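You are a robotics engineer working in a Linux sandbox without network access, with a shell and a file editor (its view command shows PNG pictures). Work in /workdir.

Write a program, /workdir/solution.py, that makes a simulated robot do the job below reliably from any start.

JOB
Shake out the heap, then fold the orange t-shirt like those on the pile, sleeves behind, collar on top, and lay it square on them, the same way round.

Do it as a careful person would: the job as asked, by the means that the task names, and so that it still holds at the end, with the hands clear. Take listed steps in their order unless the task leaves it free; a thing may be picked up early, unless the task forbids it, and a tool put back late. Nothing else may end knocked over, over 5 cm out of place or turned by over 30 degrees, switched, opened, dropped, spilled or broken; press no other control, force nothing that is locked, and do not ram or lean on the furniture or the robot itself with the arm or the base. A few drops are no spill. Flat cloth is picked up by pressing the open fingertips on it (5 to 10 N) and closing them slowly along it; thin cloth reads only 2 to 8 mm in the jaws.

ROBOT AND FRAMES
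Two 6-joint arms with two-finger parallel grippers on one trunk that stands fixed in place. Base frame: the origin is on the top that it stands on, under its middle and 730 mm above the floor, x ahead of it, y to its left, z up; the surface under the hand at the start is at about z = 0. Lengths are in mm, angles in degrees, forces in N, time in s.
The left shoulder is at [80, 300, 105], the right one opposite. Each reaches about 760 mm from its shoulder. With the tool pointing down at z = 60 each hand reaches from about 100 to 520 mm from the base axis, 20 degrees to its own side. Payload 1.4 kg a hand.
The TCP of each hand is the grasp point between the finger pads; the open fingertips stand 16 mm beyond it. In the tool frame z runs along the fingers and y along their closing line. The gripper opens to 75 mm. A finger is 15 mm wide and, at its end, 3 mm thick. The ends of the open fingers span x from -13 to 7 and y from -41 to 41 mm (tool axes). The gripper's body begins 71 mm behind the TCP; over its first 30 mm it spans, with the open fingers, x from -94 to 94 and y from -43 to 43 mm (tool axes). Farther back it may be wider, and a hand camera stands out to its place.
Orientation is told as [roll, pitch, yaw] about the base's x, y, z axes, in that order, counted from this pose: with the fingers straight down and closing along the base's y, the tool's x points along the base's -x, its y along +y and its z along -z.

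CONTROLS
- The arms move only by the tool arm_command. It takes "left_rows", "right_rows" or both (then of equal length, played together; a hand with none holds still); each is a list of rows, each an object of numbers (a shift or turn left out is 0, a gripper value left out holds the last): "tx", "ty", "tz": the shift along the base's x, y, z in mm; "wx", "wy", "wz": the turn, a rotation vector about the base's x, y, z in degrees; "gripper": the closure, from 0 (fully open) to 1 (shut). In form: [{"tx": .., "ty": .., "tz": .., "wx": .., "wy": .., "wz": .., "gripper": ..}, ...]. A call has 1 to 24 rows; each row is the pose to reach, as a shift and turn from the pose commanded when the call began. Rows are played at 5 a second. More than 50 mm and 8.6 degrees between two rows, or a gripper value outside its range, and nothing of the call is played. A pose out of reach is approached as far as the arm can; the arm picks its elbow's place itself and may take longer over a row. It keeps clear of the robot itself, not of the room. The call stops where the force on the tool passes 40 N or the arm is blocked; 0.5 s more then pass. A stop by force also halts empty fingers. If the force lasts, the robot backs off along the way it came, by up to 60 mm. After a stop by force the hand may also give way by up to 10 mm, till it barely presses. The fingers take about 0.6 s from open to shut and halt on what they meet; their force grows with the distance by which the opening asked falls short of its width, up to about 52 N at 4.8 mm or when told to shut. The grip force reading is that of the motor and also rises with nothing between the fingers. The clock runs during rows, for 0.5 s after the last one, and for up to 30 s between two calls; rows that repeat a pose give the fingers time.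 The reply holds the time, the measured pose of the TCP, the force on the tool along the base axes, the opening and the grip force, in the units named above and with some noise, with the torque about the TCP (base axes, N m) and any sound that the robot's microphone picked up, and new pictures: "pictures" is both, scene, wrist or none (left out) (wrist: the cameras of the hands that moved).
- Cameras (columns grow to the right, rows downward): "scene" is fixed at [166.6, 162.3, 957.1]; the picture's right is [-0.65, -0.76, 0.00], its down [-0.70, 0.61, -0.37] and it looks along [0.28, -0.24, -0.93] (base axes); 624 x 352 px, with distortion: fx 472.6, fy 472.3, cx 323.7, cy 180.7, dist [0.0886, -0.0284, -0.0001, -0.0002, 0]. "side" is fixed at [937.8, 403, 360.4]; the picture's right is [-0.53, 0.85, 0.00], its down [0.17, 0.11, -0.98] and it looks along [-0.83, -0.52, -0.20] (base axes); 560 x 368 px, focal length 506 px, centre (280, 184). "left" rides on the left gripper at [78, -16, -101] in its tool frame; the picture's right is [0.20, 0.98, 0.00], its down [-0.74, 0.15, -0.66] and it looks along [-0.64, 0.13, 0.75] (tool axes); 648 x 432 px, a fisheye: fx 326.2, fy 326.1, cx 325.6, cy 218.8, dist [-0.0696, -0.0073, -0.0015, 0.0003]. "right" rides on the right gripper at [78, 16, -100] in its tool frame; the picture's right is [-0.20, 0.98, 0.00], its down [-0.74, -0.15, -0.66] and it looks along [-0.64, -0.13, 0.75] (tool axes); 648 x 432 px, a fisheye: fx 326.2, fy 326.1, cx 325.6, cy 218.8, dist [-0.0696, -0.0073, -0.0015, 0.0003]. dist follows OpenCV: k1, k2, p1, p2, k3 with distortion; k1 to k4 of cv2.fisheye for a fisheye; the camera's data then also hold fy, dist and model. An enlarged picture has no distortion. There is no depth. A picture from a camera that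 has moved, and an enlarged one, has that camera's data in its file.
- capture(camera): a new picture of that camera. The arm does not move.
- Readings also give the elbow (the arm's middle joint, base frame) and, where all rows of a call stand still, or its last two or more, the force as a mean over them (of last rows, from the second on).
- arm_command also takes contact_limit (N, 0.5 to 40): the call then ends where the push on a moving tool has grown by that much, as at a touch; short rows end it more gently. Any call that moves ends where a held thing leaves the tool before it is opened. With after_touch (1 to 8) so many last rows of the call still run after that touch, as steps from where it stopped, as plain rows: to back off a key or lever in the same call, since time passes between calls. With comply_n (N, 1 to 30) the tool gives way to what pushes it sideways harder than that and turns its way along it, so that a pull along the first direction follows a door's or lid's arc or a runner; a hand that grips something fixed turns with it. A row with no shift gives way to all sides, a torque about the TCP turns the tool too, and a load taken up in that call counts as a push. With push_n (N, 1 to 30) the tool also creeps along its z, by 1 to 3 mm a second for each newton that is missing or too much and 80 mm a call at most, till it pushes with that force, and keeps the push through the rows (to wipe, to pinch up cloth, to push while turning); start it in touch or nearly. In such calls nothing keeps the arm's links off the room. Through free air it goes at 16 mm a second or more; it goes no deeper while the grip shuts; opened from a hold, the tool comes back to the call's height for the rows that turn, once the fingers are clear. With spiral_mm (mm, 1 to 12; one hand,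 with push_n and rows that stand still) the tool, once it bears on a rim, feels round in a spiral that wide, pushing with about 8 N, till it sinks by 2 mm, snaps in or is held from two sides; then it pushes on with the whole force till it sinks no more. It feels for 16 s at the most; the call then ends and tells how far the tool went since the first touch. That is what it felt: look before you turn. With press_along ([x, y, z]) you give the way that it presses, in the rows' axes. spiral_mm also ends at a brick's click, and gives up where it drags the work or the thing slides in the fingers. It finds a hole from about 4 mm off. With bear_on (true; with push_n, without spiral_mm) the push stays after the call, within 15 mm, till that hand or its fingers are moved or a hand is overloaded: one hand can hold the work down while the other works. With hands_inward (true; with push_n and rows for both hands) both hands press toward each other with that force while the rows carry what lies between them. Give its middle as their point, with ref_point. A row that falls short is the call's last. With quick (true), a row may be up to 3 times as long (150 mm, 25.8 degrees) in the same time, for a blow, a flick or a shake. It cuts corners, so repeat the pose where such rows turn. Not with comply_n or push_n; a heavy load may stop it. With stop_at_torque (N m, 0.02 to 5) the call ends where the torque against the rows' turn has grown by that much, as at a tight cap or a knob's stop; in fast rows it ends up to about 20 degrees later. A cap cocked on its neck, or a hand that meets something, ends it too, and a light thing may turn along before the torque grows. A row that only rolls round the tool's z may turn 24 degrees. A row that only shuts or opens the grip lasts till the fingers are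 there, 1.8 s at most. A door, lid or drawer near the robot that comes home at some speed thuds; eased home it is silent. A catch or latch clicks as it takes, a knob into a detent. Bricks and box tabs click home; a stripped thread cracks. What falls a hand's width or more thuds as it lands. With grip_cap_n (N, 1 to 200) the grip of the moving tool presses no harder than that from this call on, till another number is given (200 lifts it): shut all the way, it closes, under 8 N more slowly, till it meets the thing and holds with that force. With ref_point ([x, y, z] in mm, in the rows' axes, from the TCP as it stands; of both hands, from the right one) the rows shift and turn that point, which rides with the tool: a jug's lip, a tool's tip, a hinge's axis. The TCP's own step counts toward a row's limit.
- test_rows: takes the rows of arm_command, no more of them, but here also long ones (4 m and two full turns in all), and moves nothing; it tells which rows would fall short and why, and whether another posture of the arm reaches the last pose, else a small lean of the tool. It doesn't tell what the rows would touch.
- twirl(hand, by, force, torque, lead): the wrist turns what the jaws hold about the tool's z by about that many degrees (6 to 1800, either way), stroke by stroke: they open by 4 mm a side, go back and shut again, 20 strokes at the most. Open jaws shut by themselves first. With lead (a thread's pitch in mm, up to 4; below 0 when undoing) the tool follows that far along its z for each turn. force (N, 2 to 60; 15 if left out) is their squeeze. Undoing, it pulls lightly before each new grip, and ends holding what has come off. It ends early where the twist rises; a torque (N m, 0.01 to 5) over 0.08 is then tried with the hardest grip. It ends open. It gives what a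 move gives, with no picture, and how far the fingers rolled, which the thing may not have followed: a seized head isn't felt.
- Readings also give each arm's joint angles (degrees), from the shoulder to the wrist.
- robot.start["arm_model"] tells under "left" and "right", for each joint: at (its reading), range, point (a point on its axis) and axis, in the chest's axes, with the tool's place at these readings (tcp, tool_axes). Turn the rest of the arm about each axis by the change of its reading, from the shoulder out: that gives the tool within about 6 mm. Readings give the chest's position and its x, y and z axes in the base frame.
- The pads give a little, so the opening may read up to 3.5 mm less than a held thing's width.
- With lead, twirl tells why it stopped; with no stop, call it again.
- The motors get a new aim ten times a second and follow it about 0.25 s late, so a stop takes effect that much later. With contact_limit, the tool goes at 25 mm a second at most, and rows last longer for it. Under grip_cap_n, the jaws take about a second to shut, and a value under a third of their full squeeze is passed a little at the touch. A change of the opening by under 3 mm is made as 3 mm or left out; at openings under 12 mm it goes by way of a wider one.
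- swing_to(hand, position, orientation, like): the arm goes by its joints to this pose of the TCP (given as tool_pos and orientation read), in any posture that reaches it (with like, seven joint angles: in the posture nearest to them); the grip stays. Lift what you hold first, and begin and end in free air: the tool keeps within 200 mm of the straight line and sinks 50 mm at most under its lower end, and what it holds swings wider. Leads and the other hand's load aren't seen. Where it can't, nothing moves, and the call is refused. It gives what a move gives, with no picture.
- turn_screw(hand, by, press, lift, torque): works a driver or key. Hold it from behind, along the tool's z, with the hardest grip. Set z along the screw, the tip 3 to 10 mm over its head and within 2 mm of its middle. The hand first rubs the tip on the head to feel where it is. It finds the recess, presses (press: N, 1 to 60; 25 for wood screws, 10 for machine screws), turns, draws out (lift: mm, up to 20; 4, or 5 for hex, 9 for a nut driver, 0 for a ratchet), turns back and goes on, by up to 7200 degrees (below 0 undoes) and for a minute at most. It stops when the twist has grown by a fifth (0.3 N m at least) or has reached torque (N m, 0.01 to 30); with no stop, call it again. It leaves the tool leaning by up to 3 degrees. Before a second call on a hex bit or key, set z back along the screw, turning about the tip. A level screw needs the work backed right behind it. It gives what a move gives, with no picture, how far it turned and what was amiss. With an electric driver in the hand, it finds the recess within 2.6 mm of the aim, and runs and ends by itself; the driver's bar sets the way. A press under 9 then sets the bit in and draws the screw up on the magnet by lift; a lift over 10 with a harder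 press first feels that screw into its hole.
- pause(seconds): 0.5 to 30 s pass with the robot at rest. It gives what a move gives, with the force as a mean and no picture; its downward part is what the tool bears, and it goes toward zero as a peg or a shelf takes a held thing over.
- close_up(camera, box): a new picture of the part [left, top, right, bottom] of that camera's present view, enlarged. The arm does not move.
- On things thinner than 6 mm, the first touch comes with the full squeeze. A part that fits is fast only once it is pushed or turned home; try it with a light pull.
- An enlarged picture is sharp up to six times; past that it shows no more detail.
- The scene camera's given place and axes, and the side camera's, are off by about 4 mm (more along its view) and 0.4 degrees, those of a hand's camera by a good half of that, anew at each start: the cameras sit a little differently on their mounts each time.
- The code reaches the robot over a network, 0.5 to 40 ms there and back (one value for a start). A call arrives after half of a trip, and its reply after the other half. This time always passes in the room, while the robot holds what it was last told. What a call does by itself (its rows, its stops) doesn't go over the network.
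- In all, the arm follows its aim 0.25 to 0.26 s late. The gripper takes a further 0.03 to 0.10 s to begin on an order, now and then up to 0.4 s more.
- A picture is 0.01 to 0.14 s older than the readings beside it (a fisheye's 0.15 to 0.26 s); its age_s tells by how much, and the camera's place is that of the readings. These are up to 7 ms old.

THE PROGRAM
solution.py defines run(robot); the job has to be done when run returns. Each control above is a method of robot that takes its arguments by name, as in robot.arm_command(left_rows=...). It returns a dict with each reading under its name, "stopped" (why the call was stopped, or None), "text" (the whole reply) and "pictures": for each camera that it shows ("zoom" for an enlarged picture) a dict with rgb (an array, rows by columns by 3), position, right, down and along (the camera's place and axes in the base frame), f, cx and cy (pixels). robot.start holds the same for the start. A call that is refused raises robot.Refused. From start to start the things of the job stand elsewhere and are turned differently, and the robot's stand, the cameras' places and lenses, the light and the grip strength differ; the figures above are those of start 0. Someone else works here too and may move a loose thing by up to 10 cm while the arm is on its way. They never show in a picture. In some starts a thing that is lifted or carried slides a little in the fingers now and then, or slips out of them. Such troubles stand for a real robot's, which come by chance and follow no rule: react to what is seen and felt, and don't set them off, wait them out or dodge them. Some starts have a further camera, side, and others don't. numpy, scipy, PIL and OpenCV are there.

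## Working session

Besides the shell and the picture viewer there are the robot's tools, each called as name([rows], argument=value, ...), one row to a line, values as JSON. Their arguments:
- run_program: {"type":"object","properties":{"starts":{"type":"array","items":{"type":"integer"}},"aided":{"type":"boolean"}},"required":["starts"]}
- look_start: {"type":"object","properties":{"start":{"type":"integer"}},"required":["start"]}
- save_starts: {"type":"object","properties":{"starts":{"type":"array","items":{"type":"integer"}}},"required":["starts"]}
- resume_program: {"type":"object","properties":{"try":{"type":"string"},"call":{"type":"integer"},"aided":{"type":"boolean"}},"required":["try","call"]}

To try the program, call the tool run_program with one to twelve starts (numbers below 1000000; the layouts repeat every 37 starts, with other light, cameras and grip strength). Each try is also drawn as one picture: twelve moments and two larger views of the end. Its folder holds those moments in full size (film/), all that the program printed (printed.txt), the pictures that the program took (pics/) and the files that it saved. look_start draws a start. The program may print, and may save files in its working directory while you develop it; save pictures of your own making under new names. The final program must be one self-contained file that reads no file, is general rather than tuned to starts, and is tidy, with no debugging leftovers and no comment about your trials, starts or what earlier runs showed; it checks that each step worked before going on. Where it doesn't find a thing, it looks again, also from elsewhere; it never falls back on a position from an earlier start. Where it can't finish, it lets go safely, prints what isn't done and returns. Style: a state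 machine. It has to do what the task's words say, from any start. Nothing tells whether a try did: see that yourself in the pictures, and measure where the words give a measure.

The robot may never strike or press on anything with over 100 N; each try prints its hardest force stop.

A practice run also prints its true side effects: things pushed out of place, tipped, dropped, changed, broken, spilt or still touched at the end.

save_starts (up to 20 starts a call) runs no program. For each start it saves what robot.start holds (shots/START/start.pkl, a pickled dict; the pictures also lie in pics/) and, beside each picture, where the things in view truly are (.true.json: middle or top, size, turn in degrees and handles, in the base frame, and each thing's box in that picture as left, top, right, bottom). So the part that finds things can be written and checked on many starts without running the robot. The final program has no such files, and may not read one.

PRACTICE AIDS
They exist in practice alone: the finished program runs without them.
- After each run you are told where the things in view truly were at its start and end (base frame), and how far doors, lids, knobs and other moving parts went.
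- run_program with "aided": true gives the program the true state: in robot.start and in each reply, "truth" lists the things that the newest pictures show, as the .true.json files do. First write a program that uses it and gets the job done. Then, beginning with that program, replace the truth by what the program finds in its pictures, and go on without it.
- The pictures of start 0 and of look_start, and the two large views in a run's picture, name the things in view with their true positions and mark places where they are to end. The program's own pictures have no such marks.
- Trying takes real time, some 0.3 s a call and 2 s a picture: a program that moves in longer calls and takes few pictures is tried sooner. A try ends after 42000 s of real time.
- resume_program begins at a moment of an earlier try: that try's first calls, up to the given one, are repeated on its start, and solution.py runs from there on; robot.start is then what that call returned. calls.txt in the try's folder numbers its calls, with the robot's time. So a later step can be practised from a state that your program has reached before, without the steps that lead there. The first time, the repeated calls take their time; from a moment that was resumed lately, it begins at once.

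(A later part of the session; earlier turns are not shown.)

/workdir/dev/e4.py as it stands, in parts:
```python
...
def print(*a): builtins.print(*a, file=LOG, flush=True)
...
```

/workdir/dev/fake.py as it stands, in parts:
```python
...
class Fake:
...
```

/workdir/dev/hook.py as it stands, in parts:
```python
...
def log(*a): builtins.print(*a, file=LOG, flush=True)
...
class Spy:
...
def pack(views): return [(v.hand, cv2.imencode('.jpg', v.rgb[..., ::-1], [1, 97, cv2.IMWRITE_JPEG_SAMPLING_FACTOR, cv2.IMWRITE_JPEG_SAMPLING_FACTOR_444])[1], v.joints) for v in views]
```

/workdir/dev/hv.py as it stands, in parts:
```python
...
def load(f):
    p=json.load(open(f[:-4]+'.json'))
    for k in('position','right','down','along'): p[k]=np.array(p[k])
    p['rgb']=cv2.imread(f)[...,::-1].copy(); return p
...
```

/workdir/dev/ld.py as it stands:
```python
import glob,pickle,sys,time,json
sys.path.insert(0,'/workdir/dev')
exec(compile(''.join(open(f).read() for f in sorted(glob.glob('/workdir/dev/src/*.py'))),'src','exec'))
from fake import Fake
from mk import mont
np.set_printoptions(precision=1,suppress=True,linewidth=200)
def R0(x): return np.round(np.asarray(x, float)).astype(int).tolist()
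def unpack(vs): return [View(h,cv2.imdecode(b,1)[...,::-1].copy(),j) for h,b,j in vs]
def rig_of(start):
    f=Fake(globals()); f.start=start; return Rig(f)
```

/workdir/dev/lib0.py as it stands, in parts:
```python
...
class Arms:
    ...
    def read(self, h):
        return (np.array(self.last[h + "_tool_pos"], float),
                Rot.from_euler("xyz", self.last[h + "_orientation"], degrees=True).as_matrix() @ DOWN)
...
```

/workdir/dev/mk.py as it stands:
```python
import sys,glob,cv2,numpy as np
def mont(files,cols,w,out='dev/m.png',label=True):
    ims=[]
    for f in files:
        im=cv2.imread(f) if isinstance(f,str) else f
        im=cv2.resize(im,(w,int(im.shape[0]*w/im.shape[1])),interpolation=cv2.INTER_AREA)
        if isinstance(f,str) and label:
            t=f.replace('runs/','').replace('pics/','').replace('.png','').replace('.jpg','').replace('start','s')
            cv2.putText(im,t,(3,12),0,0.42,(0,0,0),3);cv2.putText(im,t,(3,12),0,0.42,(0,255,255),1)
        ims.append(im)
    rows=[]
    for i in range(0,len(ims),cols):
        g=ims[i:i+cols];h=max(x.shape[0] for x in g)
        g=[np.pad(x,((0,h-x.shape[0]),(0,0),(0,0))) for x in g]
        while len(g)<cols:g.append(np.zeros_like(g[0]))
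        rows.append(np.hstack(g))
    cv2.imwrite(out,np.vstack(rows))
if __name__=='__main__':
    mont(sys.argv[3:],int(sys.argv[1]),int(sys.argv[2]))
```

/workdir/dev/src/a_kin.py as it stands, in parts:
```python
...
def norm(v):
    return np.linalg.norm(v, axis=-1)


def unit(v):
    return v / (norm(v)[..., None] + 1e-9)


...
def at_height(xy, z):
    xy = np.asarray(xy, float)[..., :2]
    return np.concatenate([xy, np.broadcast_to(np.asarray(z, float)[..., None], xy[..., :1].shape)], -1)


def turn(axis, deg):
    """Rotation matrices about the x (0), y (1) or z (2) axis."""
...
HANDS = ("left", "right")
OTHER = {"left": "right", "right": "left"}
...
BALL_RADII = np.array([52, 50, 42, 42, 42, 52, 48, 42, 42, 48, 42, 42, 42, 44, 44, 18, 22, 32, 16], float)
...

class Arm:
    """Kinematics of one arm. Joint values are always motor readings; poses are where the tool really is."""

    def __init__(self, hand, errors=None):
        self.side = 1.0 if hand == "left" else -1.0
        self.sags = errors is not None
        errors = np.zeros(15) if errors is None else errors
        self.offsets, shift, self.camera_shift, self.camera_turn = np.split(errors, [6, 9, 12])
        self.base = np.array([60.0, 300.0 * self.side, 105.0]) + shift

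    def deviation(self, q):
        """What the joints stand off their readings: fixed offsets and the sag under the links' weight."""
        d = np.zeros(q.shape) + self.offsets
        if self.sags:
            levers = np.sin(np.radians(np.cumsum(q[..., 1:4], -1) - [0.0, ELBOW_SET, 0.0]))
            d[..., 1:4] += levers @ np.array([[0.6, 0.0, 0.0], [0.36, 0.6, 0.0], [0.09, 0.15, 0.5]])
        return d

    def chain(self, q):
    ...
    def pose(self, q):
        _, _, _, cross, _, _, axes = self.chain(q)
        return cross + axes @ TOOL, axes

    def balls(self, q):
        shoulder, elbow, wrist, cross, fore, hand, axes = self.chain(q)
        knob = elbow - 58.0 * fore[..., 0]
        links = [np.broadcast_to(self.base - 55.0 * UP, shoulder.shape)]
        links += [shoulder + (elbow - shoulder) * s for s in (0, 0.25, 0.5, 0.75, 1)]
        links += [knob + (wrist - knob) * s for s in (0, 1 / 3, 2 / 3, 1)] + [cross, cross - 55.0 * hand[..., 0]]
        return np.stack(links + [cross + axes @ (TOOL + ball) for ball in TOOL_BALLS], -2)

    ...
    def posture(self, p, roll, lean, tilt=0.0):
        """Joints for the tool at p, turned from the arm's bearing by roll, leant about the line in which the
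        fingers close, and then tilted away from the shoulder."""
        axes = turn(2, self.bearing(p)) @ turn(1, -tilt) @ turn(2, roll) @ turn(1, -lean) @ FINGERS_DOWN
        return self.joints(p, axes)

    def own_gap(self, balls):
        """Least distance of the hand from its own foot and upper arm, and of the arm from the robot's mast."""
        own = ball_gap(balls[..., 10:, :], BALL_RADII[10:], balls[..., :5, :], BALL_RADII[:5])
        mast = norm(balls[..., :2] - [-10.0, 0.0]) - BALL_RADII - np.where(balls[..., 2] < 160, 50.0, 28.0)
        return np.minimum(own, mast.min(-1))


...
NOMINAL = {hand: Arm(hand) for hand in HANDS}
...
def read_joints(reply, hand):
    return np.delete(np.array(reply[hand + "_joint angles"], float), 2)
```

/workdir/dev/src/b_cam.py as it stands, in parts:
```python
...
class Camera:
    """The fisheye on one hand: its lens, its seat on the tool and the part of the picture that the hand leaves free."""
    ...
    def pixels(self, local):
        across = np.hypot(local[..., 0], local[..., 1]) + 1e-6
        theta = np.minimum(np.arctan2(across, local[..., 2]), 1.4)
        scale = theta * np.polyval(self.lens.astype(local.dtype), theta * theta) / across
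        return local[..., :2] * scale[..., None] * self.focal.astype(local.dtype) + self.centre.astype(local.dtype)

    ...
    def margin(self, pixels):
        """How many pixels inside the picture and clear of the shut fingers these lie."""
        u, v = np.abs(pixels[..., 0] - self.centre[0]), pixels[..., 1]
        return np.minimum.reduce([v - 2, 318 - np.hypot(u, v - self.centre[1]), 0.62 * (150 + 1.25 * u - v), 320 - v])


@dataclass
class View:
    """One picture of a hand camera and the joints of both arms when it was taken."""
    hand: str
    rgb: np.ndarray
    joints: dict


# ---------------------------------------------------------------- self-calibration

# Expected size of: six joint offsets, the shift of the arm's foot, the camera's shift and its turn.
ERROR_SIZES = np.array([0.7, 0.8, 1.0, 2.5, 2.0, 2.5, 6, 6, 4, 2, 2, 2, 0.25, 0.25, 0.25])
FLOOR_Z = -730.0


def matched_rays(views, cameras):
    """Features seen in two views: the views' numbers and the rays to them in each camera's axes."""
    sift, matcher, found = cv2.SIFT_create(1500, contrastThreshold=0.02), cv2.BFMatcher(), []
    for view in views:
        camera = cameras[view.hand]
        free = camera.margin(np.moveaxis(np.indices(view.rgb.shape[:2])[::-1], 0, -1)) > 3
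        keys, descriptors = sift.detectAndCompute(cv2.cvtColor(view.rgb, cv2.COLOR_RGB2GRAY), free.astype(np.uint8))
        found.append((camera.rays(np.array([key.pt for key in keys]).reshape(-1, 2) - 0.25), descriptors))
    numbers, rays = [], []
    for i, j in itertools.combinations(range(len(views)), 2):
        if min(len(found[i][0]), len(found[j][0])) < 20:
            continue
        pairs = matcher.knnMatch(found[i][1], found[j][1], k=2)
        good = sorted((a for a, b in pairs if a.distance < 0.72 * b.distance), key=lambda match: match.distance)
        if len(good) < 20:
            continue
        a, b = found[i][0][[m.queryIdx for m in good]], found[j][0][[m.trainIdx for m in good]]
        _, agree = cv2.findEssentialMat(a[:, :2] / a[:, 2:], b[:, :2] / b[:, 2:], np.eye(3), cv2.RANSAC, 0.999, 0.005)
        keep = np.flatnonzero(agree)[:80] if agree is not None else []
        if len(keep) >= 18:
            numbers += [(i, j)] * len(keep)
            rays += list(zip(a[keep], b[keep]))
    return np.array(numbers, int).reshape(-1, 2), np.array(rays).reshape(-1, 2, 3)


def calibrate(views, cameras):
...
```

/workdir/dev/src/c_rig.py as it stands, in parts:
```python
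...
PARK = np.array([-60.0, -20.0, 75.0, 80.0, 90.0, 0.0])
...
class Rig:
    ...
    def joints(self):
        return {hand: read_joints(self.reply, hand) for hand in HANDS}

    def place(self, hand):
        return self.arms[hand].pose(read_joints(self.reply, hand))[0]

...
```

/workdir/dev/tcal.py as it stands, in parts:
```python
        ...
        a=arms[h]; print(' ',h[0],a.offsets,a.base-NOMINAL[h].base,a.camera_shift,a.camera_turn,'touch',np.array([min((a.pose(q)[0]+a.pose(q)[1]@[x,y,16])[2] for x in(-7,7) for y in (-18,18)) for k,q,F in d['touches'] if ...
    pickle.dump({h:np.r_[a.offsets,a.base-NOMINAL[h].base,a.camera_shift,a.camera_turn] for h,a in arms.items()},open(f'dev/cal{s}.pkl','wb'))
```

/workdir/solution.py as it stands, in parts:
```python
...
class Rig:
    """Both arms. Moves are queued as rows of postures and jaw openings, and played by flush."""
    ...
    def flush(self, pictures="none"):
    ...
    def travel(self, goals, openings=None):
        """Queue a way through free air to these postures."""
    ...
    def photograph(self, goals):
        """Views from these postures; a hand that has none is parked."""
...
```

```bash
cd /workdir && python3 - <<'E'
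exec(open('dev/ld.py').read())
for s in range(0,37,5):
    d=pickle.load(open(f'shots/{s}/start.pkl','rb')); print(s,read_joints(d,'left'),read_joints(d,'right'), Camera(d,'left').seat, Camera(d,'left').axes.as_rotvec(degrees=True))
E
cat > dev/pool.py <<'E'
exec(open('dev/ld.py').read())
import os
def sets():
    for s in (8,16,28,31):
        d=pickle.load(open(f'runs/007_start{s}/cal.pkl','rb'))
        yield f'b{s}',{h:Camera(d[0][1],h) for h in HANDS},[View(h,r['pictures'][h]['rgb'],{k:read_joints(r,k) for k in HANDS}) for h,r in d[2:]]
    for s in (4,6,25,3,12,20,31,33):
        d=pickle.load(open(f'runs/008_start{s}/survey.pkl','rb')); yield f's{s}',rig_of(d['start']).cameras,unpack(d['views'])
out=[]
for name,cams,views in sets():
    numbers,rays=matched_rays(views,cams)
    print(name,len(numbers),np.bincount(numbers.ravel(),minlength=len(views)))
    out.append((name,cams,[(v.hand,v.joints[v.hand]) for v in views],numbers,rays))
pickle.dump(out,open('dev/pool.pkl','wb'))
d=pickle.load(open(f'runs/008_start31/survey.pkl','rb')); mont([v.rgb[...,::-1] for v in unpack(d['views'])],6,320)
E
python3 dev/pool.py
```

```text
0 [ 0.4 25.1 75.5 80.1 89.8  0.4] [ 0.4 25.7 73.7 82.8 89.8  0.5] [  78.3  -15.8 -100.1] [-34.4 -27.9  74.7]
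5 [ 0.4 25.2 75.7 80.  89.8  0.4] [ 0.4 25.8 73.7 82.1 89.6  0.3] [  78.5  -15.5 -100. ] [-34.4 -27.9  74.7]
10 [ 0.4 25.1 75.6 80.1 89.7  0.4] [ 0.5 25.8 73.8 81.5 89.8  0.4] [  78.5  -15.8 -100. ] [-34.4 -27.9  74.7]
15 [ 0.4 25.  74.1 81.1 89.7  0.4] [ 0.4 25.9 73.6 82.  89.7  0.4] [  78.6  -15.5 -100. ] [-34.3 -28.   74.6]
20 [ 0.4 25.2 75.8 79.8 89.8  0.5] [ 0.4 25.9 73.8 81.9 89.8  0.5] [  78.6  -15.5 -100.1] [-34.4 -28.   74.7]
25 [ 0.4 25.2 75.8 80.  89.8  0.4] [12.  25.5 74.3 81.6 89.6 11.5] [  78.4  -15.8 -100. ] [-34.4 -27.9  74.7]
30 [ 0.4 25.2 75.8 79.8 89.7  0.4] [11.9 25.5 74.3 81.8 89.8 11.9] [ 78.6 -15.6 -99.8] [-34.3 -27.9  74.8]
35 [ 0.3 25.  74.4 80.9 89.8  0.4] [ 0.4 25.9 73.7 81.8 89.6  0.3] [  78.7  -15.5 -100.2] [-34.3 -28.   74.7]
b8 8760 [601 593 627 438 633 800 715 925 629 738 749 692 608 661 884 511 576 444 458 472 558 371 409 591 524 195  27 303 321 551 451 465]
b16 10901 [614 545 579 498 295 375 313 728 710 901 740 590 699 797 333 582 787 917 798 446 888 864 859 854 825 820 935 654 520 585 954 797]
b28 8311 [796 644 600 684 586 570 540 551 386 355 630 384 401 181 571 545 418 445 617 783 607 725 409 439 609 644 542  73 409  24 765 689]
b31 8941 [ 29 361 614 641 430 619 344 795 598 536 466 637 653 733 576 586 483 617 745 558 753 617 627 733 441 291 583 385 464 552 704 711]
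s4 1841 [158 212 244 170 194 134  53 126 206 256 138 192 196 141 123  26 226  88 176   0 149 188  97 189]
s6 3318 [335 285 456 317 261 263 115 386 334 400 188 295 166 272 525   0 473   0 359   0 321 182 336 367]
s25 2016 [233 123 256 128 221 157   0 352  46 360   0 221 113  27 257   0 170  95 291  19 324  53 306 280]
s3 1923 [264  99 274 234  46 189  18 254 183 245  87 252  83 143 297   0 206  20 217   0 138  54 235 308]
s12 2233 [206 189 426 198  39 178  18 273 197 391  95 338 108 110 348   0 233  29 191  29 205 107 157 401]
s20 2310 [188 220 471 224  29 166   0 210 186 336 108 359 167  94 400   0 262   0 222   0 243 190 108 437]
s31 1943 [285  79 336 212  92 151   0 172 191 313  78 315  65  81 281   0 190   0 192   0 189 103 168 393]
s33 1740 [186  67 192 272  41 150   0 203 276 240 133 225 124 115 205   0 232  40 175   0 152  75 145 232]
```

View /workdir/dev/m.png

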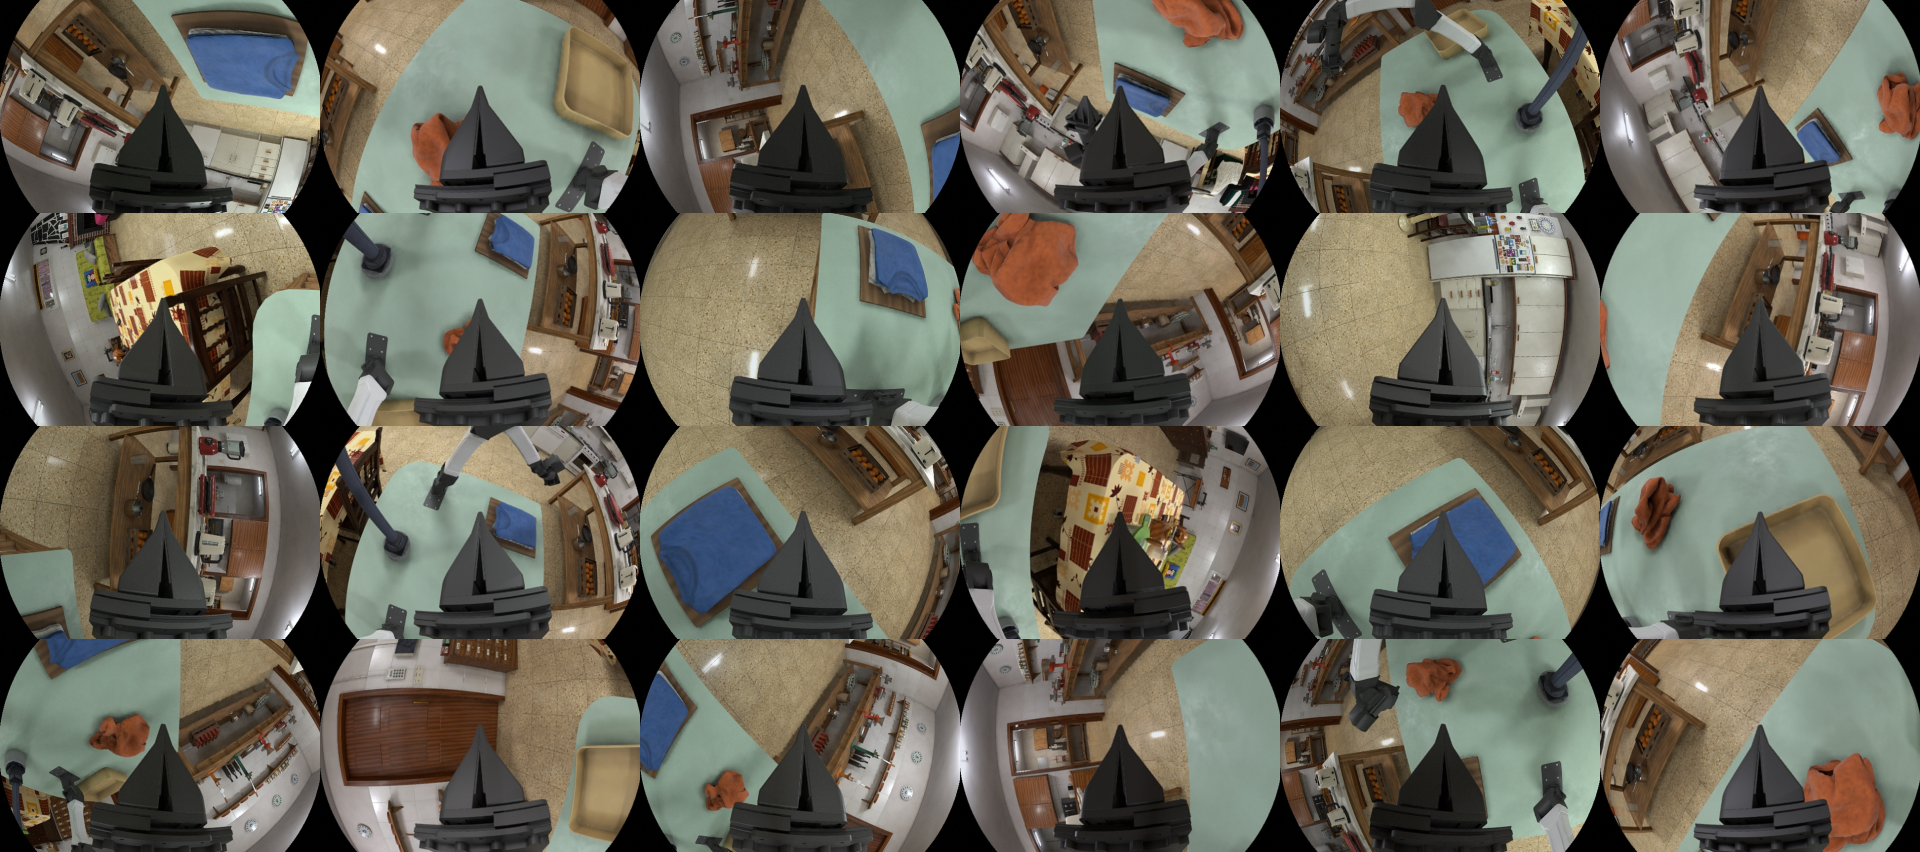

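```bash
cd /workdir && cat > dev/t1.py <<'E'
exec(open('dev/ld.py').read())
ims=[]
for s in (31,6,25):
    d=pickle.load(open(f'runs/008_start{s}/survey.pkl','rb')); rig=rig_of(d['start']); views=unpack(d['views']); E=pickle.load(open(f'dev/cal{s}.pkl','rb')); n=0
    for v in views:
        c=rig.cameras[v.hand]; o,a=c.place(Arm(v.hand,E[v.hand]),v.joints[v.hand])
        for y in (300,-300):
            P=np.stack(np.meshgrid(np.arange(130,-10,-.7),np.arange(y+140,y-140,-.7),[4.],indexing='ij'),-1)[:,:,0]
            uv=c.pixels((P-o)@a)
            if (c.margin(uv)>0).mean()>0.6 and n<10:
                n+=1; im=cv2.remap(v.rgb,uv.astype('f4'),None,cv2.INTER_CUBIC)[...,::-1].copy()
                cv2.rectangle(im,(57,50),(343,150),(0,255,255),1); cv2.putText(im,str(R0(o)),(3,12),0,.45,(0,0,255)); ims.append(im)
mont(ims,5,380)
E
python3 dev/t1.py
```

```text
(no output)
```

View /workdir/dev/m.png

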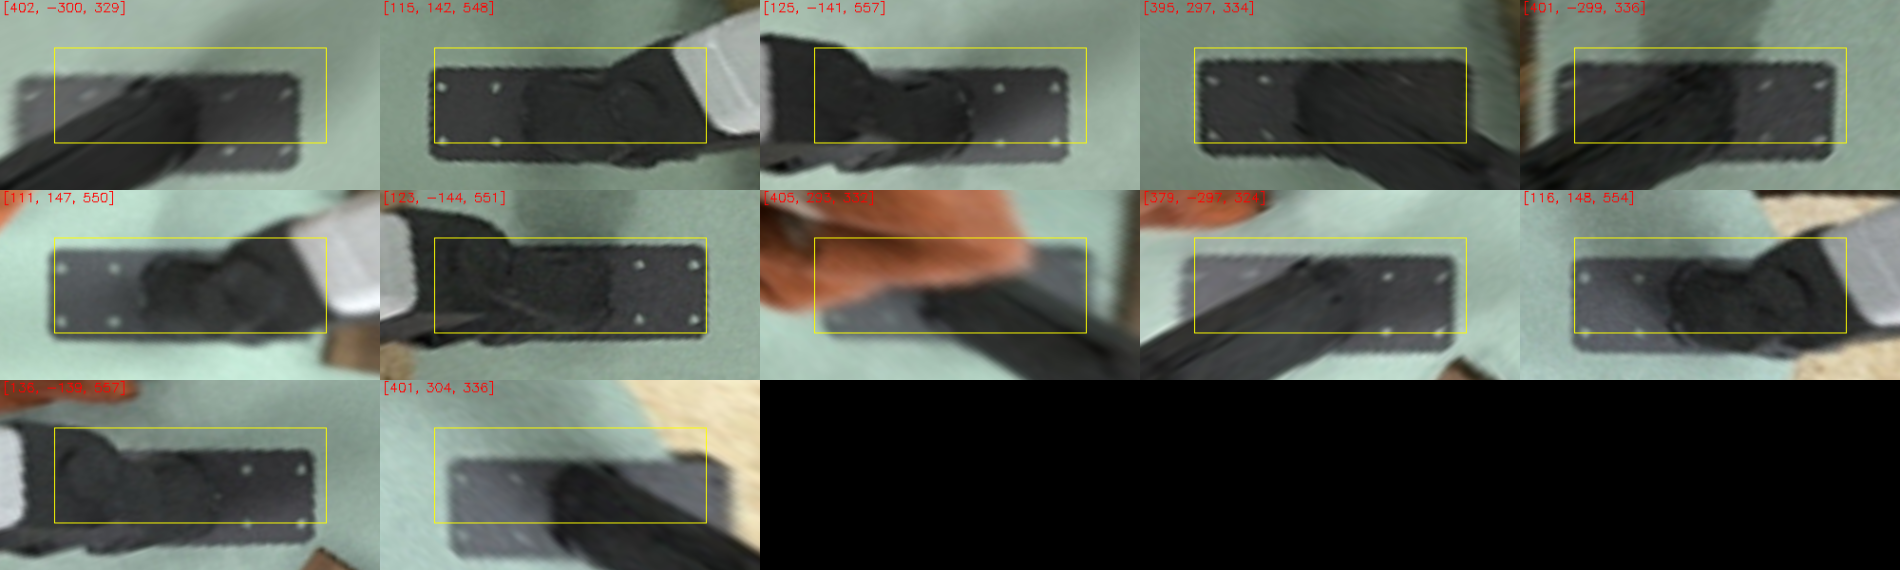

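```bash
cd /workdir && cat > dev/t2.py <<'E'
exec(open('dev/ld.py').read())
from scipy.optimize import least_squares
D=[]
for s in (8,16,28,31):
    rows=pickle.load(open(f'dev/ba{s}.pkl','rb'))
    for h in HANDS:
        rs=[r for r in rows if r[0]==h]; q=np.array([r[1] for r in rs]); q[0]=PARK; dr=np.sign(np.diff(q,axis=0)); rs=rs[1:]
        D.append((h,q[1:],dr,np.array([r[4]+r[5]@[78,0,-100] for r in rs]),np.array([r[5] for r in rs])))
def torque(h,q):
    A=NOMINAL[h]; sh,el,wr,cr,fo,ha,ax=A.chain(q)
    ms=[(1.47,(sh+el)/2),(0.98,(el+wr)/2-25*fo[...,0]),(0.47,(wr+cr*3)/4-40*ha[...,0]),(0.4,cr+ax@[40,0,5]),(0.7,cr+ax@[40,0,80])]
    ay=fo[...,1]; J=[(sh,ay,0),(el,ay,1),(wr,ay,2),(cr,-A.side*ha[...,0],3),(cr+ax@[44,0,0],-A.side*ax[...,2],4)]
    return np.stack([0*q[:,0]]+[sum((np.cross(p-o,[0,0,-9.81*m])*a).sum(-1) for m,p in ms[k:])/1000 for o,a,k in J],1)
T=[torque(h,q) for h,q,*_ in D]; print(np.percentile(np.vstack(T),[5,50,95],axis=0).round(2))
HOME=np.array([0,25.5,74.5,81,90,0.])
def fit(name,use,tie=0,tsig=8):
    def res(x):
        g=x[:18]*use; o=[]
        for i,((h,q,dr,c,R),t) in enumerate(zip(D,T)):
            y=x[18+15*i:33+15*i]; A=NOMINAL[h]
            p,a=A.pose(q+y[:6]+g[:6]*t+g[6:12]*np.tanh(t/[1,.2,.2,.05,.03,.005])+g[12:]*dr)
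            p=p+y[6:9]-tie*(A.pose(HOME+y[:6])[0]-A.pose(HOME)[0])+a@(y[9:12]+[78,0,-100]); a=a@Rotation.from_rotvec(y[12:],degrees=True).as_matrix()
            o.append(np.c_[(p-c)/2,Rotation.from_matrix(a@R.transpose(0,2,1)).as_rotvec(degrees=True)/.2].ravel())
        return np.r_[np.concatenate(o),x[:18],x[18:]/np.tile([2]*6+[tsig]*3+[2]*3+[.25]*3,8)]
    r=least_squares(res,np.zeros(138),loss='soft_l1'); e=r.fun[:-138].reshape(-1,6)
    print(name,'cost %.0f pos %.2f rot %.3f'%(r.cost,np.median(abs(e[:,:3]))*2*1.48,np.median(abs(e[:,3:]))*.2*1.48),(r.x[:18]*use).round(2).tolist()); return r.x[18:].reshape(8,15)
o,z=np.ones(6),np.zeros(6)
fit('none',np.r_[z,z,z]);print(fit('lin',np.r_[o,z,z]));fit('lin+sign',np.r_[o,o,z]);fit('all',np.r_[o,o,o]);fit('lin T0',np.r_[o,z,z],0,1);print(fit('lin tie',np.r_[o,z,z],1,1.5))
E
python3 dev/t2.py
```

```text
[[ 0.  -0.8  3.7  0.5 -0.6 -0. ]
 [ 0.   2.7  5.2  1.2 -0.1 -0. ]
 [ 0.   7.2  6.3  1.7  0.5  0. ]]
none cost 339 pos 1.45 rot 0.209 [0.0, 0.0, 0.0, 0.0, 0.0, 0.0, 0.0, 0.0, 0.0, 0.0, 0.0, 0.0, 0.0, 0.0, 0.0, 0.0, 0.0, 0.0]
lin cost 296 pos 1.36 rot 0.196 [0.0, 0.08, 0.06, 0.13, -0.12, -3.29, -0.0, 0.0, 0.0, 0.0, -0.0, 0.0, -0.0, -0.0, 0.0, -0.0, 0.0, -0.0]
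[[ 0.1  0.2 -0.1  2.4 -0.3 -1.   8.1  2.5  3.8 -0.7 -2.2 -0.1  0.  -0.   0.1]
 [-0.7  0.4 -0.2  1.7 -0.9  1.4  1.9 -3.4  4.5 -0.  -1.3 -1.2 -0.1 -0.1  0.1]
 [ 0.2  0.3 -0.2  0.1  0.8  5.2 -3.8  1.2  6.   3.5 -1.3 -1.5 -0.1 -0.   0. ]
 [ 0.1  0.1 -0.5  1.8  2.1  2.3  4.9 -5.  -1.2 -2.6  1.4 -3.1  0.3  0.  -0. ]
 [-0.3  0.6 -0.9  0.4 -0.9  1.6 -4.1  0.8  2.4 -1.5  2.1 -0.5 -0.5 -0.2 -0.1]
 [-0.   0.7 -1.   5.2  1.2 -0.  11.6 -3.1 -1.1  0.5  1.8  0.2  0.  -0.2 -0. ]
 [ 0.6  0.  -1.2  0.8  1.3 -0.8 -3.1 -0.   1.5  0.2 -0.7  0.7 -0.  -0.   0. ]
 [-1.1  0.3 -0.3  2.6 -1.1 -1.4 -0.4 -2.   2.7  2.7 -0.3 -1.6  0.2 -0.1 -0. ]]
lin+sign cost 278 pos 1.36 rot 0.186 [0.0, 0.06, 0.02, 0.1, -0.42, 0.2, 0.0, 0.21, -0.26, 1.21, 0.12, -0.13, 0.0, -0.0, 0.0, -0.0, -0.0, 0.0]
all cost 268 pos 1.35 rot 0.181 [0.0, 0.06, 0.01, 0.1, -0.03, 0.25, -0.0, 0.21, -0.23, 1.18, 0.06, -0.12, -0.08, -0.03, -0.02, -0.02, 0.04, -0.03]
lin T0 cost 334 pos 1.49 rot 0.193 [0.0, 0.07, 0.08, 0.11, -0.14, -3.18, 0.0, -0.0, -0.0, -0.0, -0.0, 0.0, 0.0, 0.0, 0.0, 0.0, -0.0, 0.0]
lin tie cost 326 pos 1.48 rot 0.195 [0.0, 0.07, 0.06, 0.2, -0.11, -2.32, 0.0, -0.0, 0.0, -0.0, -0.0, -0.0, 0.0, 0.0, 0.0, -0.0, 0.0, 0.0]
[[ 0.1  0.2 -0.2  2.4 -0.3 -1.  -0.1  1.5  4.3 -0.5 -2.1 -1.2  0.  -0.   0.1]
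 [-0.6  0.6 -0.7  1.9 -0.9  1.5 -1.8 -1.9  2.2  0.5 -1.4 -3.8 -0.1 -0.1  0. ]
 [ 0.2  0.6 -0.5  0.1  0.8  5.1 -0.8 -1.4  2.2  4.  -1.6 -3.9 -0.1 -0.  -0. ]
 [ 0.2  0.  -0.3  1.7  2.1  2.4  0.3 -6.3  0.5 -1.8  1.  -5.1  0.3  0.1 -0. ]
 [-0.3  0.9 -1.2  0.4 -0.9  1.6 -0.9 -1.   0.7 -1.3  1.8 -1.4 -0.5 -0.2 -0.1]
 [ 0.1  0.8 -1.6  5.6  1.3  0.1 -3.5 -4.3  1.6  1.2  1.3 -2.5  0.  -0.1 -0.1]
 [ 0.6  0.3 -1.6  0.8  1.2 -0.8 -0.2  1.   4.3  0.5 -0.9 -0.3 -0.  -0.   0.1]
 [-1.   0.5 -0.7  2.7 -1.1 -1.3 -7.7 -4.4  2.6  3.5 -0.6 -3.6  0.1 -0.  -0. ]]
```

```bash
cd /workdir && cat > dev/surv.py <<'E'
exec(open('dev/ld.py').read())
d=pickle.load(open('shots/0/start.pkl','rb')); rig=rig_of(d)
arm=NOMINAL['left']; cam=Camera(d,'left'); rng=np.random.default_rng(0)
Q=rng.uniform([-115,-45,35,-60,15,-110],[75,70,150,83,165,110],(90000,6)).round()
B=arm.balls(Q); o,ax=cam.place(arm,Q); OB=NOMINAL['right'].balls(PARK)
ok=((B[:,5:,2]-BALL_RADII[5:]).min(1)>170)&(arm.own_gap(B)>45)&((B[...,1]-BALL_RADII).min(1)>-120)&((norm(B[...,:2]-[-10,0])-BALL_RADII).min(1)>100)&(ax[:,2,2]<-0.1)&(norm(B[...,:2]-[110,250]).max(1)<400)&(B[...,0].min(1)>-150)
Q,B,o,ax=Q[ok],B[ok],o[ok],ax[ok]; print(len(Q))
def vis(G,m,pad):
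    D=G[None]-o[:,None]; dist=norm(D); v=cam.margin(cam.pixels(np.einsum('npi,nij->npj',D,ax)))>m
    for c,r in [(B[:,k],BALL_RADII[k]) for k in range(11)]+list(zip(OB,BALL_RADII))+[(np.array([-10,0,z]),25) for z in range(20,500,40)]:
        c=c-o; t=np.clip(np.einsum('npi,ni->np',D,c)/dist**2,0,1); v&=norm(D*t[...,None]-c[:,None])>r+pad
    return v,dist**2/o[:,2:]/326
G=np.array([[x,y,0.] for x in range(-320,730,60) for y in range(-30,750,60)]); G=G[norm(G[:,:2]-[60,300])>90]
def qual(G): v,r=vis(G,15,10); return v*np.minimum(1,3/r)
Ql=np.maximum(qual(G),qual(G*[1,-1,1]))
M=np.array([[60,y,2.] for y in (375,225,-225,-375)]); V,res=vis(M,38,8); V&=res<5.0
ES=np.array([0.7,0.8,1,2.5,2,2.5,4,4,3,2,2,2,.25,.25,.25])
def jac(f):
    f0=f(Arm('left',np.zeros(15))); return np.stack([(f(Arm('left',e*ES*.01))-f0)*100 for e in np.eye(15)],-1)
def px(A): o,a=cam.place(A,Q); return cam.pixels(np.einsum('npi,nij->npj',M[None]-o[:,None],a))
J=(jac(px)*V[...,None,None]).reshape(len(Q),8,15); Jn=J[...,:6]/ES[:6]*0.12
I=J.transpose(0,2,1)@np.linalg.inv(Jn@Jn.transpose(0,2,1)+np.eye(8)*0.5**2)@J
W=np.array([arm.posture(np.array(p,float),r,l) for p,r,l in (([250,0,16],0,5),([400,300,16],-80,5),([450,-50,16],0,22),([200,-250,16],0,30),([300,200,16],80,0),([450,200,16],20,0))]); JW=jac(lambda A:A.pose(W)[0]).reshape(-1,15)
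def score(S,v=False):
    C=np.linalg.inv(np.eye(15)+I[S].sum(0)); e=np.sqrt(np.trace(JW@C@JW.T)/len(W)); c=Ql[S].max(0)
    if v: print(e,c.mean(),(c==0).mean(),np.sqrt(np.diag(C))*ES)
    return c.mean()-0.08*e-0.7*(c==0).mean()
N=14; S=list(rng.choice(len(Q),N)); b=score(S)
for it in range(250000):
    T=list(S); T[rng.integers(N)]=rng.integers(len(Q)); s=score(T)
    if s>b and len(set(T))==N: S,b=T,s
score(S,True)
P=np.vstack([PARK,Q[S]]); p,a=arm.pose(P); Dm=np.maximum(np.abs(P[:,None]-P).max(-1),norm(P[:,None]-P)*.8); t=np.r_[0:N+1,0]
for it in range(30000):
    i,j=sorted(rng.integers(1,N+2,2)); u=t.copy(); u[i:j]=u[i:j][::-1]
    if Dm[u[:-1],u[1:]].sum()<Dm[t[:-1],t[1:]].sum()+40*(1-it/20000)*rng.random(): t=u
for i in t[1:-1]: k=S[i-1]; print(Q[k].astype(int).tolist(),o[k],V[k]*1)
open('dev/survey.txt','w').write(str([Q[S[i-1]].astype(int).tolist() for i in t[1:-1]]))
E
python3 dev/surv.py
```

```text
4741
1.6919180785670838 0.9972057285766855 0.0 [0.1 0.3 0.4 0.4 0.1 0.3 0.5 0.5 1.8 1.1 1.2 0.8 0.1 0.2 0.2]
[-111, -41, 99, 76, 100, 109] [ 88.2 498.1 414.4] [1 0 0 0]
[-47, -30, 97, 80, 21, 108] [223.8 326.4 518.7] [0 0 1 0]
[-25, -41, 131, 71, 23, 80] [180.5 235.8 375.3] [0 0 1 0]
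[26, 13, 105, -2, 24, 107] [323.3  53.4 346.7] [0 0 1 0]
[44, 4, 102, -14, 24, 104] [192.8  22.7 403.6] [0 0 1 0]
[58, 13, 76, 80, 84, 93] [147.6 -80.9 305.9] [0 1 0 0]
[42, -4, 107, 78, 34, 73] [151.   52.7 361.9] [0 0 1 0]
[39, -17, 110, 78, 57, 28] [ 81.6 159.  299.3] [0 1 1 0]
[46, 23, 53, 77, 76, -49] [339.1 102.4 282.9] [0 0 1 0]
[51, 16, 71, 60, 60, -62] [336.9  43.8 240.3] [0 0 1 0]
[38, -36, 130, 76, 143, -77] [194.4 350.4 332.7] [1 0 0 0]
[1, -29, 126, 70, 138, -91] [197.6 428.9 336. ] [1 0 0 0]
[-67, -19, 118, 71, 130, -63] [ -1.3 464.2 305.1] [1 0 0 0]
[-106, -26, 107, 77, 132, -107] [-116.8  427.9  408.8] [0 0 0 0]
```

```bash
cd /workdir && python3 - <<'E'
s=open('dev/src/b_cam.py').read()
s=s[:s.index('@dataclass\nclass View')]+'''@dataclass
class View:
    """One picture of a hand camera and the joints of both arms when it was taken."""
    hand: str
    rgb: np.ndarray
    joints: dict


def hidden(origin, points, balls, radii):
    """Whether one of the balls is in the way from origin (..., 3) to each of the points (n, 3)."""
    sights, centres = unit(points - origin[..., None, :]), balls - origin[..., None, :]
    grazing = np.sqrt(np.maximum(norm(centres) ** 2 - radii ** 2, 0.0))
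    return (sights @ np.swapaxes(centres, -1, -2) > grazing[..., None, :]).any(-1)


def sighting(rig, hand, joints, points):
    """For a hand's camera: its place, the pixels of these points, and how many pixels clear each one is."""
    camera, arm = rig.cameras[hand], rig.arms[hand]
    origin, axes = camera.place(arm, joints[hand])
    pixels = camera.pixels(((points - origin[..., None, :]) @ axes).astype(np.float32))
    others = np.vstack([rig.arms[OTHER[hand]].balls(joints[OTHER[hand]]), MAST_BALLS])
    blocked = hidden(origin, points, arm.balls(joints[hand])[..., :10, :], BALL_RADII[:10] + 4)
    blocked |= hidden(origin, points, others, np.r_[BALL_RADII + 4, MAST_RADII])
    return origin, pixels, np.where(blocked, -1.0, camera.margin(pixels))


class Grid:
    """A patch of a level plane as a picture whose columns run along x and whose rows run along y."""

    def __init__(self, points, border, step):
        points = np.reshape(points, (-1, 2))
        self.low, self.step = points.min(0) - border, step
        ticks = [np.arange(low, high + step / 2, step) for low, high in zip(self.low, points.max(0) + border)]
        self.points = np.stack(np.meshgrid(*ticks), -1)
        self.shape = self.points.shape[:2]

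    def cells(self, xy):
        return (np.asarray(xy)[..., :2] - self.low) / self.step

    def sample(self, image, xy):
        cells = np.clip(np.rint(np.nan_to_num(self.cells(xy))), 0, np.array(self.shape[::-1]) - 1).astype(int)
        return image[cells[..., 1], cells[..., 0]]

    def fill(self, polygon):
        corners = np.rint(8 * self.cells(polygon)).astype(np.int32)
        return cv2.fillPoly(np.zeros(self.shape, np.uint8), [corners], 1, shift=3) > 0

    def outline(self, mask):
        """The border of the largest blob, or None."""
        borders = cv2.findContours(mask.astype(np.uint8), cv2.RETR_EXTERNAL, cv2.CHAIN_APPROX_NONE)[0]
        return max(borders, key=cv2.contourArea)[:, 0] * self.step + self.low if borders else None

    def picture(self, rig, view, z):
        """A view laid on this patch at height z, and its pixels to the mm (zero where it shows nothing)."""
        points = at_height(self.points.reshape(-1, 2), z)
        origin, pixels, margin = sighting(rig, view.hand, view.joints, points)
        detail = rig.cameras[view.hand].focal[0] * (origin[2] - z) / norm(points - origin) ** 2
        rgb = cv2.remap(view.rgb, pixels.reshape(*self.shape, 2), None, cv2.INTER_LINEAR)
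        return rgb.astype(np.float32), np.where(margin > 0, detail, 0.0).reshape(self.shape)


# ---------------------------------------------------------------- self-calibration

# Expected size of: six joint offsets, the shift of the arm's foot, the camera's shift and its turn.
ERROR_SIZES = np.array([0.7, 0.8, 1.0, 2.5, 2.0, 2.5, 4, 4, 3, 2, 2, 2, 0.25, 0.25, 0.25])
# The marks are the ends of the dark plates on which the arms stand, each with the way it points along y.
MARKS = [(np.array([60.0, foot + 75.0 * way]), way) for foot in (300.0, -300.0) for way in (1, -1)]
PLATE_Z = 2.0


def find_marks(rig, view, reach):
    """The marks that show within reach of where they are expected, each with the pixel that shows it."""
    for mark, way in MARKS:
        grid, core = Grid(mark, 48.0 + reach, 1.0), Grid(mark, np.array([48.0, 40.0]), 1.0)
        if sighting(rig, view.hand, view.joints, at_height([mark], PLATE_Z))[2][0] < 5:
            continue
        across, along = np.moveaxis(core.points - mark, -1, 0)
        pattern = cv2.GaussianBlur(((np.abs(across) > 36) | (way * along > 25)).astype(np.float32), (0, 0), 1.5)
        rgb, detail = grid.picture(rig, view, PLATE_Z)
        used = (way * along > -15).astype(np.float32)
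        scores = np.nan_to_num(cv2.matchTemplate(rgb[..., 1], pattern, cv2.TM_CCOEFF_NORMED, mask=used), posinf=0.0)
        _, score, _, corner = cv2.minMaxLoc(scores)
        seen = grid.low + corner + mark - core.low
        if score > 0.8 and grid.sample(detail, seen) > 0.15:
            yield at_height(mark, PLATE_Z), sighting(rig, view.hand, view.joints, at_height([seen], PLATE_Z))[1][0]


def calibrate(rig, hand, views):
    """Fit an arm's errors to where its camera sees the marks; gives the number of sightings that agree."""
    camera, x, agreeing = rig.cameras[hand], np.zeros(len(ERROR_SIZES)), 0
    for reach, tolerances in ((60.0, (30, 15, 8, 5, 3, 3)), (20.0, (3, 2, 2)), (12.0, (2, 2))):
        found = [(v.joints[hand], *pair) for v in views if v.hand == hand for pair in find_marks(rig, v, reach)]
        if not found:
            return 0
        joints, marks, pixels = map(np.array, zip(*found))

        def misses(scaled):
            origins, axes = camera.place(Arm(hand, scaled * ERROR_SIZES), joints)
            return (camera.pixels(np.einsum("ni,nij->nj", marks - origins, axes)) - pixels).ravel()

        for tolerance in tolerances:
            miss = misses(x)
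            slopes = np.stack([(misses(x + 1e-3 * step) - miss) / 1e-3 for step in np.eye(len(x))], 1)
            weighted = slopes.T * np.repeat(1.5 / (1.0 + (norm(miss.reshape(-1, 2)) / tolerance) ** 2), 2)
            x -= np.linalg.solve(weighted @ slopes + np.eye(len(x)), weighted @ miss + x)
        rig.arms[hand] = Arm(hand, x * ERROR_SIZES)
        agreeing = int((norm(misses(x).reshape(-1, 2)) < 2.5).sum())
    return agreeing


'''
open('dev/src/b_cam.py','w').write(s)
s=open('dev/src/a_kin.py').read()
s=s.replace('''

class Arm:''','''MAST_BALLS = at_height(np.full((14, 2), [-12.0, 0.0]), np.arange(20.0, 580.0, 40.0))
MAST_RADII = np.where(MAST_BALLS[:, 2] < 130, 52.0, 32.0)


class Arm:''',1)
s=s.replace('''        """Least distance of the hand from its own foot and upper arm, and of the arm from the robot's mast."""''','''        """Least distance of the hand from its own foot plate and upper arm, and of the arm from the robot's mast."""''')
s=s.replace('''        return np.minimum(own, mast.min(-1))''','''        plate = norm(np.maximum(np.abs(balls[..., -1, :] - self.base * [1, 1, 0]) - [36.0, 100.0, 30.0], 0.0))
        return np.minimum.reduce([own, mast.min(-1), plate])''')
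s=s.replace("[[0.6, 0.0, 0.0], [0.36, 0.6, 0.0], [0.09, 0.15, 0.5]]","[[0.65, 0.0, 0.0], [0.39, 0.35, 0.0], [0.12, 0.11, 0.3]]")
open('dev/src/a_kin.py','w').write(s)
E
cat > dev/e5.py <<E
SURVEY = np.array($(cat dev/survey.txt)+[[38,-10,111,76,145,-95],[8,23,35,67,77,-109],[-4,-17,94,63,81,106],[25,3,85,45,133,104]],float)
def run(robot):
    robot = Spy(robot); rig = Rig(robot); views = []
    try:
        for h in HANDS:
            for q in SURVEY: views += rig.photograph({h: q})
        rig.travel(dict.fromkeys(HANDS, PARK)); rig.flush()
    except Setback: log(traceback.format_exc())
    pickle.dump(dict(start={k: v for k, v in robot.start.items()}, views=pack(views), truth=robot.truth), open('survey.pkl', 'wb'))
E
cat dev/src/[abc]_*.py dev/hook.py dev/e5.py > solution.py; cd /tmp/w && python3 -c "
import sys; sys.path.insert(0,'/workdir/dev'); from fake import Fake
exec(open('/workdir/solution.py').read()); run(Fake(globals()))"; cut -c1-40 log.txt | paste - - - -
```

```text
  #1 t=3.9 (+3.9, 17 rows, real 0) l [-4	  #3 t=6.6 (+2.7, 11 rows, real 0) l [28	  #5 t=8.1 (+1.5, 5 rows, real 0) l [238	  #7 t=9.8 (+1.7, 6 rows, real 0) l [365
  #9 t=11.3 (+1.5, 5 rows, real 0) l [22	  #11 t=13.4 (+2.1, 8 rows, real 0) l [2	  #13 t=15.1 (+1.7, 6 rows, real 0) l [1	  #15 t=16.8 (+1.7, 6 rows, real 0) l [1
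  #17 t=19.1 (+2.3, 9 rows, real 0) l [3	  #19 t=20.4 (+1.3, 4 rows, real 0) l [3	  #21 t=22.7 (+2.3, 9 rows, real 0) l [2	  #23 t=24.0 (+1.3, 4 rows, real 0) l [2
  #25 t=26.1 (+2.1, 8 rows, real 0) l [1	  #27 t=27.6 (+1.5, 5 rows, real 0) l [-	  #29 t=30.3 (+2.7, 11 rows, real 0) l [	  #31 t=32.2 (+1.9, 7 rows, real 0) l [5
  #33 t=36.3 (+4.1, 18 rows, real 0) l [	  #35 t=37.8 (+1.5, 5 rows, real 0) l [5	  #37 t=40.9 (+3.1, 13 rows, real 0) l [	  #39 t=43.6 (+2.7, 11 rows, real 0) l [
  #41 t=45.1 (+1.5, 5 rows, real 0) l [1	  #43 t=46.8 (+1.7, 6 rows, real 0) l [1	  #45 t=48.3 (+1.5, 5 rows, real 0) l [1	  #47 t=50.4 (+2.1, 8 rows, real 1) l [1
  #49 t=52.1 (+1.7, 6 rows, real 1) l [1	  #51 t=53.8 (+1.7, 6 rows, real 1) l [1	  #53 t=56.1 (+2.3, 9 rows, real 1) l [1	  #55 t=57.4 (+1.3, 4 rows, real 1) l [1
  #57 t=59.7 (+2.3, 9 rows, real 1) l [1	  #59 t=61.0 (+1.3, 4 rows, real 1) l [1	  #61 t=63.1 (+2.1, 8 rows, real 1) l [1	  #63 t=64.6 (+1.5, 5 rows, real 1) l [1
  #65 t=67.3 (+2.7, 11 rows, real 1) l [	  #67 t=69.2 (+1.9, 7 rows, real 1) l [1	  #69 t=73.3 (+4.1, 18 rows, real 1) l [	  #71 t=74.8 (+1.5, 5 rows, real 1) l [1
  #73 t=76.5 (+1.7, 6 rows, real 1) l [1			
```

run_program(starts=[4,6,25,3,20,33], aided=true)

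```text
start 4: the program ran to its end; ended at 79 s after 73 calls; force stops 0; side effects: none; picture: runs/009_start4/film.png
truly, at the start (base frame, mm): orange t-shirt middle [255.0, 156.0, 32.0], its own corners (two of the hem, then the upper outer ends) [[212.0, 168.0, 2.0], [274.0, 172.0, 1.0], [353.0, 175.0, 1.0], [231.0, 95.0, 1.0]], the middle of its top edge [286.0, 172.0, 51.0], 19% lying open; small wash basket middle [625.0, -77.0, 33.0], turned 165.0 degrees
truly, at the end (base frame, mm): orange t-shirt middle [255.0, 156.0, 32.0], its own corners (two of the hem, then the upper outer ends) [[212.0, 168.0, 2.0], [274.0, 172.0, 1.0], [353.0, 175.0, 1.0], [231.0, 95.0, 1.0]], the middle of its top edge [286.0, 172.0, 51.0], 19% lying open

start 6: the program ran to its end; ended at 79 s after 73 calls; force stops 0; side effects: none; picture: runs/009_start6/film.png
truly, at the start (base frame, mm): orange t-shirt middle [189.0, -123.0, 31.0], its own corners (two of the hem, then the upper outer ends) [[122.0, -125.0, 2.0], [177.0, -120.0, 2.0], [223.0, -217.0, 1.0], [133.0, -47.0, 1.0]], the middle of its top edge [292.0, -132.0, 2.0], 21% lying open; small wash basket middle [439.0, 245.0, 33.0], turned -86.0 degrees; folded blue t-shirt middle [125.0, -533.0, 39.0], turned -98.0 degrees; folded white t-shirt middle [122.0, -546.0, 18.0], turned -101.0 degrees; linen board middle [123.0, -537.0, 4.0], turned -99.0 degrees
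truly, at the end (base frame, mm): orange t-shirt middle [189.0, -123.0, 31.0], its own corners (two of the hem, then the upper outer ends) [[122.0, -125.0, 2.0], [177.0, -120.0, 2.0], [223.0, -217.0, 1.0], [133.0, -47.0, 1.0]], the middle of its top edge [292.0, -132.0, 2.0], 21% lying open; folded blue t-shirt middle [125.0, -533.0, 39.0], turned -98.0 degrees; folded white t-shirt middle [122.0, -546.0, 18.0], turned -101.0 degrees; linen board middle [123.0, -537.0, 4.0], turned -99.0 degrees

start 25: the program ran to its end; ended at 79 s after 73 calls; force stops 0; side effects: none; picture: runs/009_start25/film.png
truly, at the start (base frame, mm): orange t-shirt middle [205.0, 390.0, 32.0], its own corners (two of the hem, then the upper outer ends) [[163.0, 374.0, 2.0], [211.0, 414.0, 1.0], [272.0, 464.0, 1.0], [223.0, 327.0, 1.0]], the middle of its top edge [220.0, 422.0, 51.0], 19% lying open; small wash basket middle [635.0, 477.0, 33.0], turned -143.0 degrees
truly, at the end (base frame, mm): orange t-shirt middle [205.0, 390.0, 32.0], its own corners (two of the hem, then the upper outer ends) [[163.0, 374.0, 2.0], [211.0, 414.0, 1.0], [272.0, 464.0, 1.0], [223.0, 327.0, 1.0]], the middle of its top edge [220.0, 422.0, 51.0], 19% lying open

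start 3: the program ran to its end; ended at 79 s after 73 calls; force stops 0; side effects: none; picture: runs/009_start3/film.png
truly, at the start (base frame, mm): orange t-shirt middle [431.0, -262.0, 32.0], its own corners (two of the hem, then the upper outer ends) [[418.0, -305.0, 2.0], [417.0, -242.0, 1.0], [417.0, -164.0, 1.0], [492.0, -288.0, 1.0]], the middle of its top edge [417.0, -230.0, 51.0], 20% lying open; folded blue t-shirt middle [471.0, 174.0, 39.0], turned 65.0 degrees; folded white t-shirt middle [477.0, 176.0, 18.0], turned 62.0 degrees; linen board middle [474.0, 178.0, 4.0], turned 64.0 degrees; small wash basket middle [138.0, -620.0, 33.0], turned 79.0 degrees
truly, at the end (base frame, mm): orange t-shirt middle [431.0, -262.0, 32.0], its own corners (two of the hem, then the upper outer ends) [[418.0, -305.0, 2.0], [417.0, -242.0, 1.0], [417.0, -164.0, 1.0], [492.0, -288.0, 1.0]], the middle of its top edge [417.0, -230.0, 51.0], 20% lying open; small wash basket middle [138.0, -620.0, 33.0], turned 79.0 degrees

start 20: the program ran to its end; ended at 79 s after 73 calls; force stops 0; side effects: none; picture: runs/009_start20/film.png
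truly, at the start (base frame, mm): orange t-shirt middle [339.0, -226.0, 32.0], its own corners (two of the hem, then the upper outer ends) [[322.0, -268.0, 2.0], [325.0, -205.0, 1.0], [331.0, -127.0, 1.0], [397.0, -257.0, 1.0]], the middle of its top edge [327.0, -193.0, 51.0], 20% lying open; folded blue t-shirt middle [402.0, 173.0, 39.0], turned 96.0 degrees; folded white t-shirt middle [400.0, 176.0, 18.0], turned 93.0 degrees; linen board middle [403.0, 178.0, 4.0], turned 95.0 degrees; small wash basket middle [88.0, -587.0, 33.0], turned 84.0 degrees
truly, at the end (base frame, mm): orange t-shirt middle [339.0, -226.0, 32.0], its own corners (two of the hem, then the upper outer ends) [[322.0, -268.0, 2.0], [325.0, -205.0, 1.0], [331.0, -127.0, 1.0], [397.0, -257.0, 1.0]], the middle of its top edge [327.0, -193.0, 51.0], 20% lying open; small wash basket middle [88.0, -587.0, 33.0], turned 84.0 degrees

start 33: the program ran to its end; ended at 78 s after 73 calls; force stops 0; side effects: none; picture: runs/009_start33/film.png
truly, at the start (base frame, mm): orange t-shirt middle [443.0, -292.0, 32.0], its own corners (two of the hem, then the upper outer ends) [[457.0, -249.0, 2.0], [457.0, -312.0, 1.0], [454.0, -390.0, 1.0], [383.0, -264.0, 1.0]], the middle of its top edge [456.0, -324.0, 51.0], 19% lying open; folded blue t-shirt middle [515.0, 145.0, 39.0], turned 77.0 degrees; folded white t-shirt middle [519.0, 157.0, 18.0], turned 75.0 degrees; linen board middle [517.0, 150.0, 4.0], turned 76.0 degrees
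truly, at the end (base frame, mm): orange t-shirt middle [443.0, -292.0, 32.0], its own corners (two of the hem, then the upper outer ends) [[457.0, -249.0, 2.0], [457.0, -312.0, 1.0], [454.0, -390.0, 1.0], [383.0, -264.0, 1.0]], the middle of its top edge [456.0, -324.0, 51.0], 19% lying open; small wash basket middle [183.0, -701.0, 33.0], turned 88.0 degrees
```

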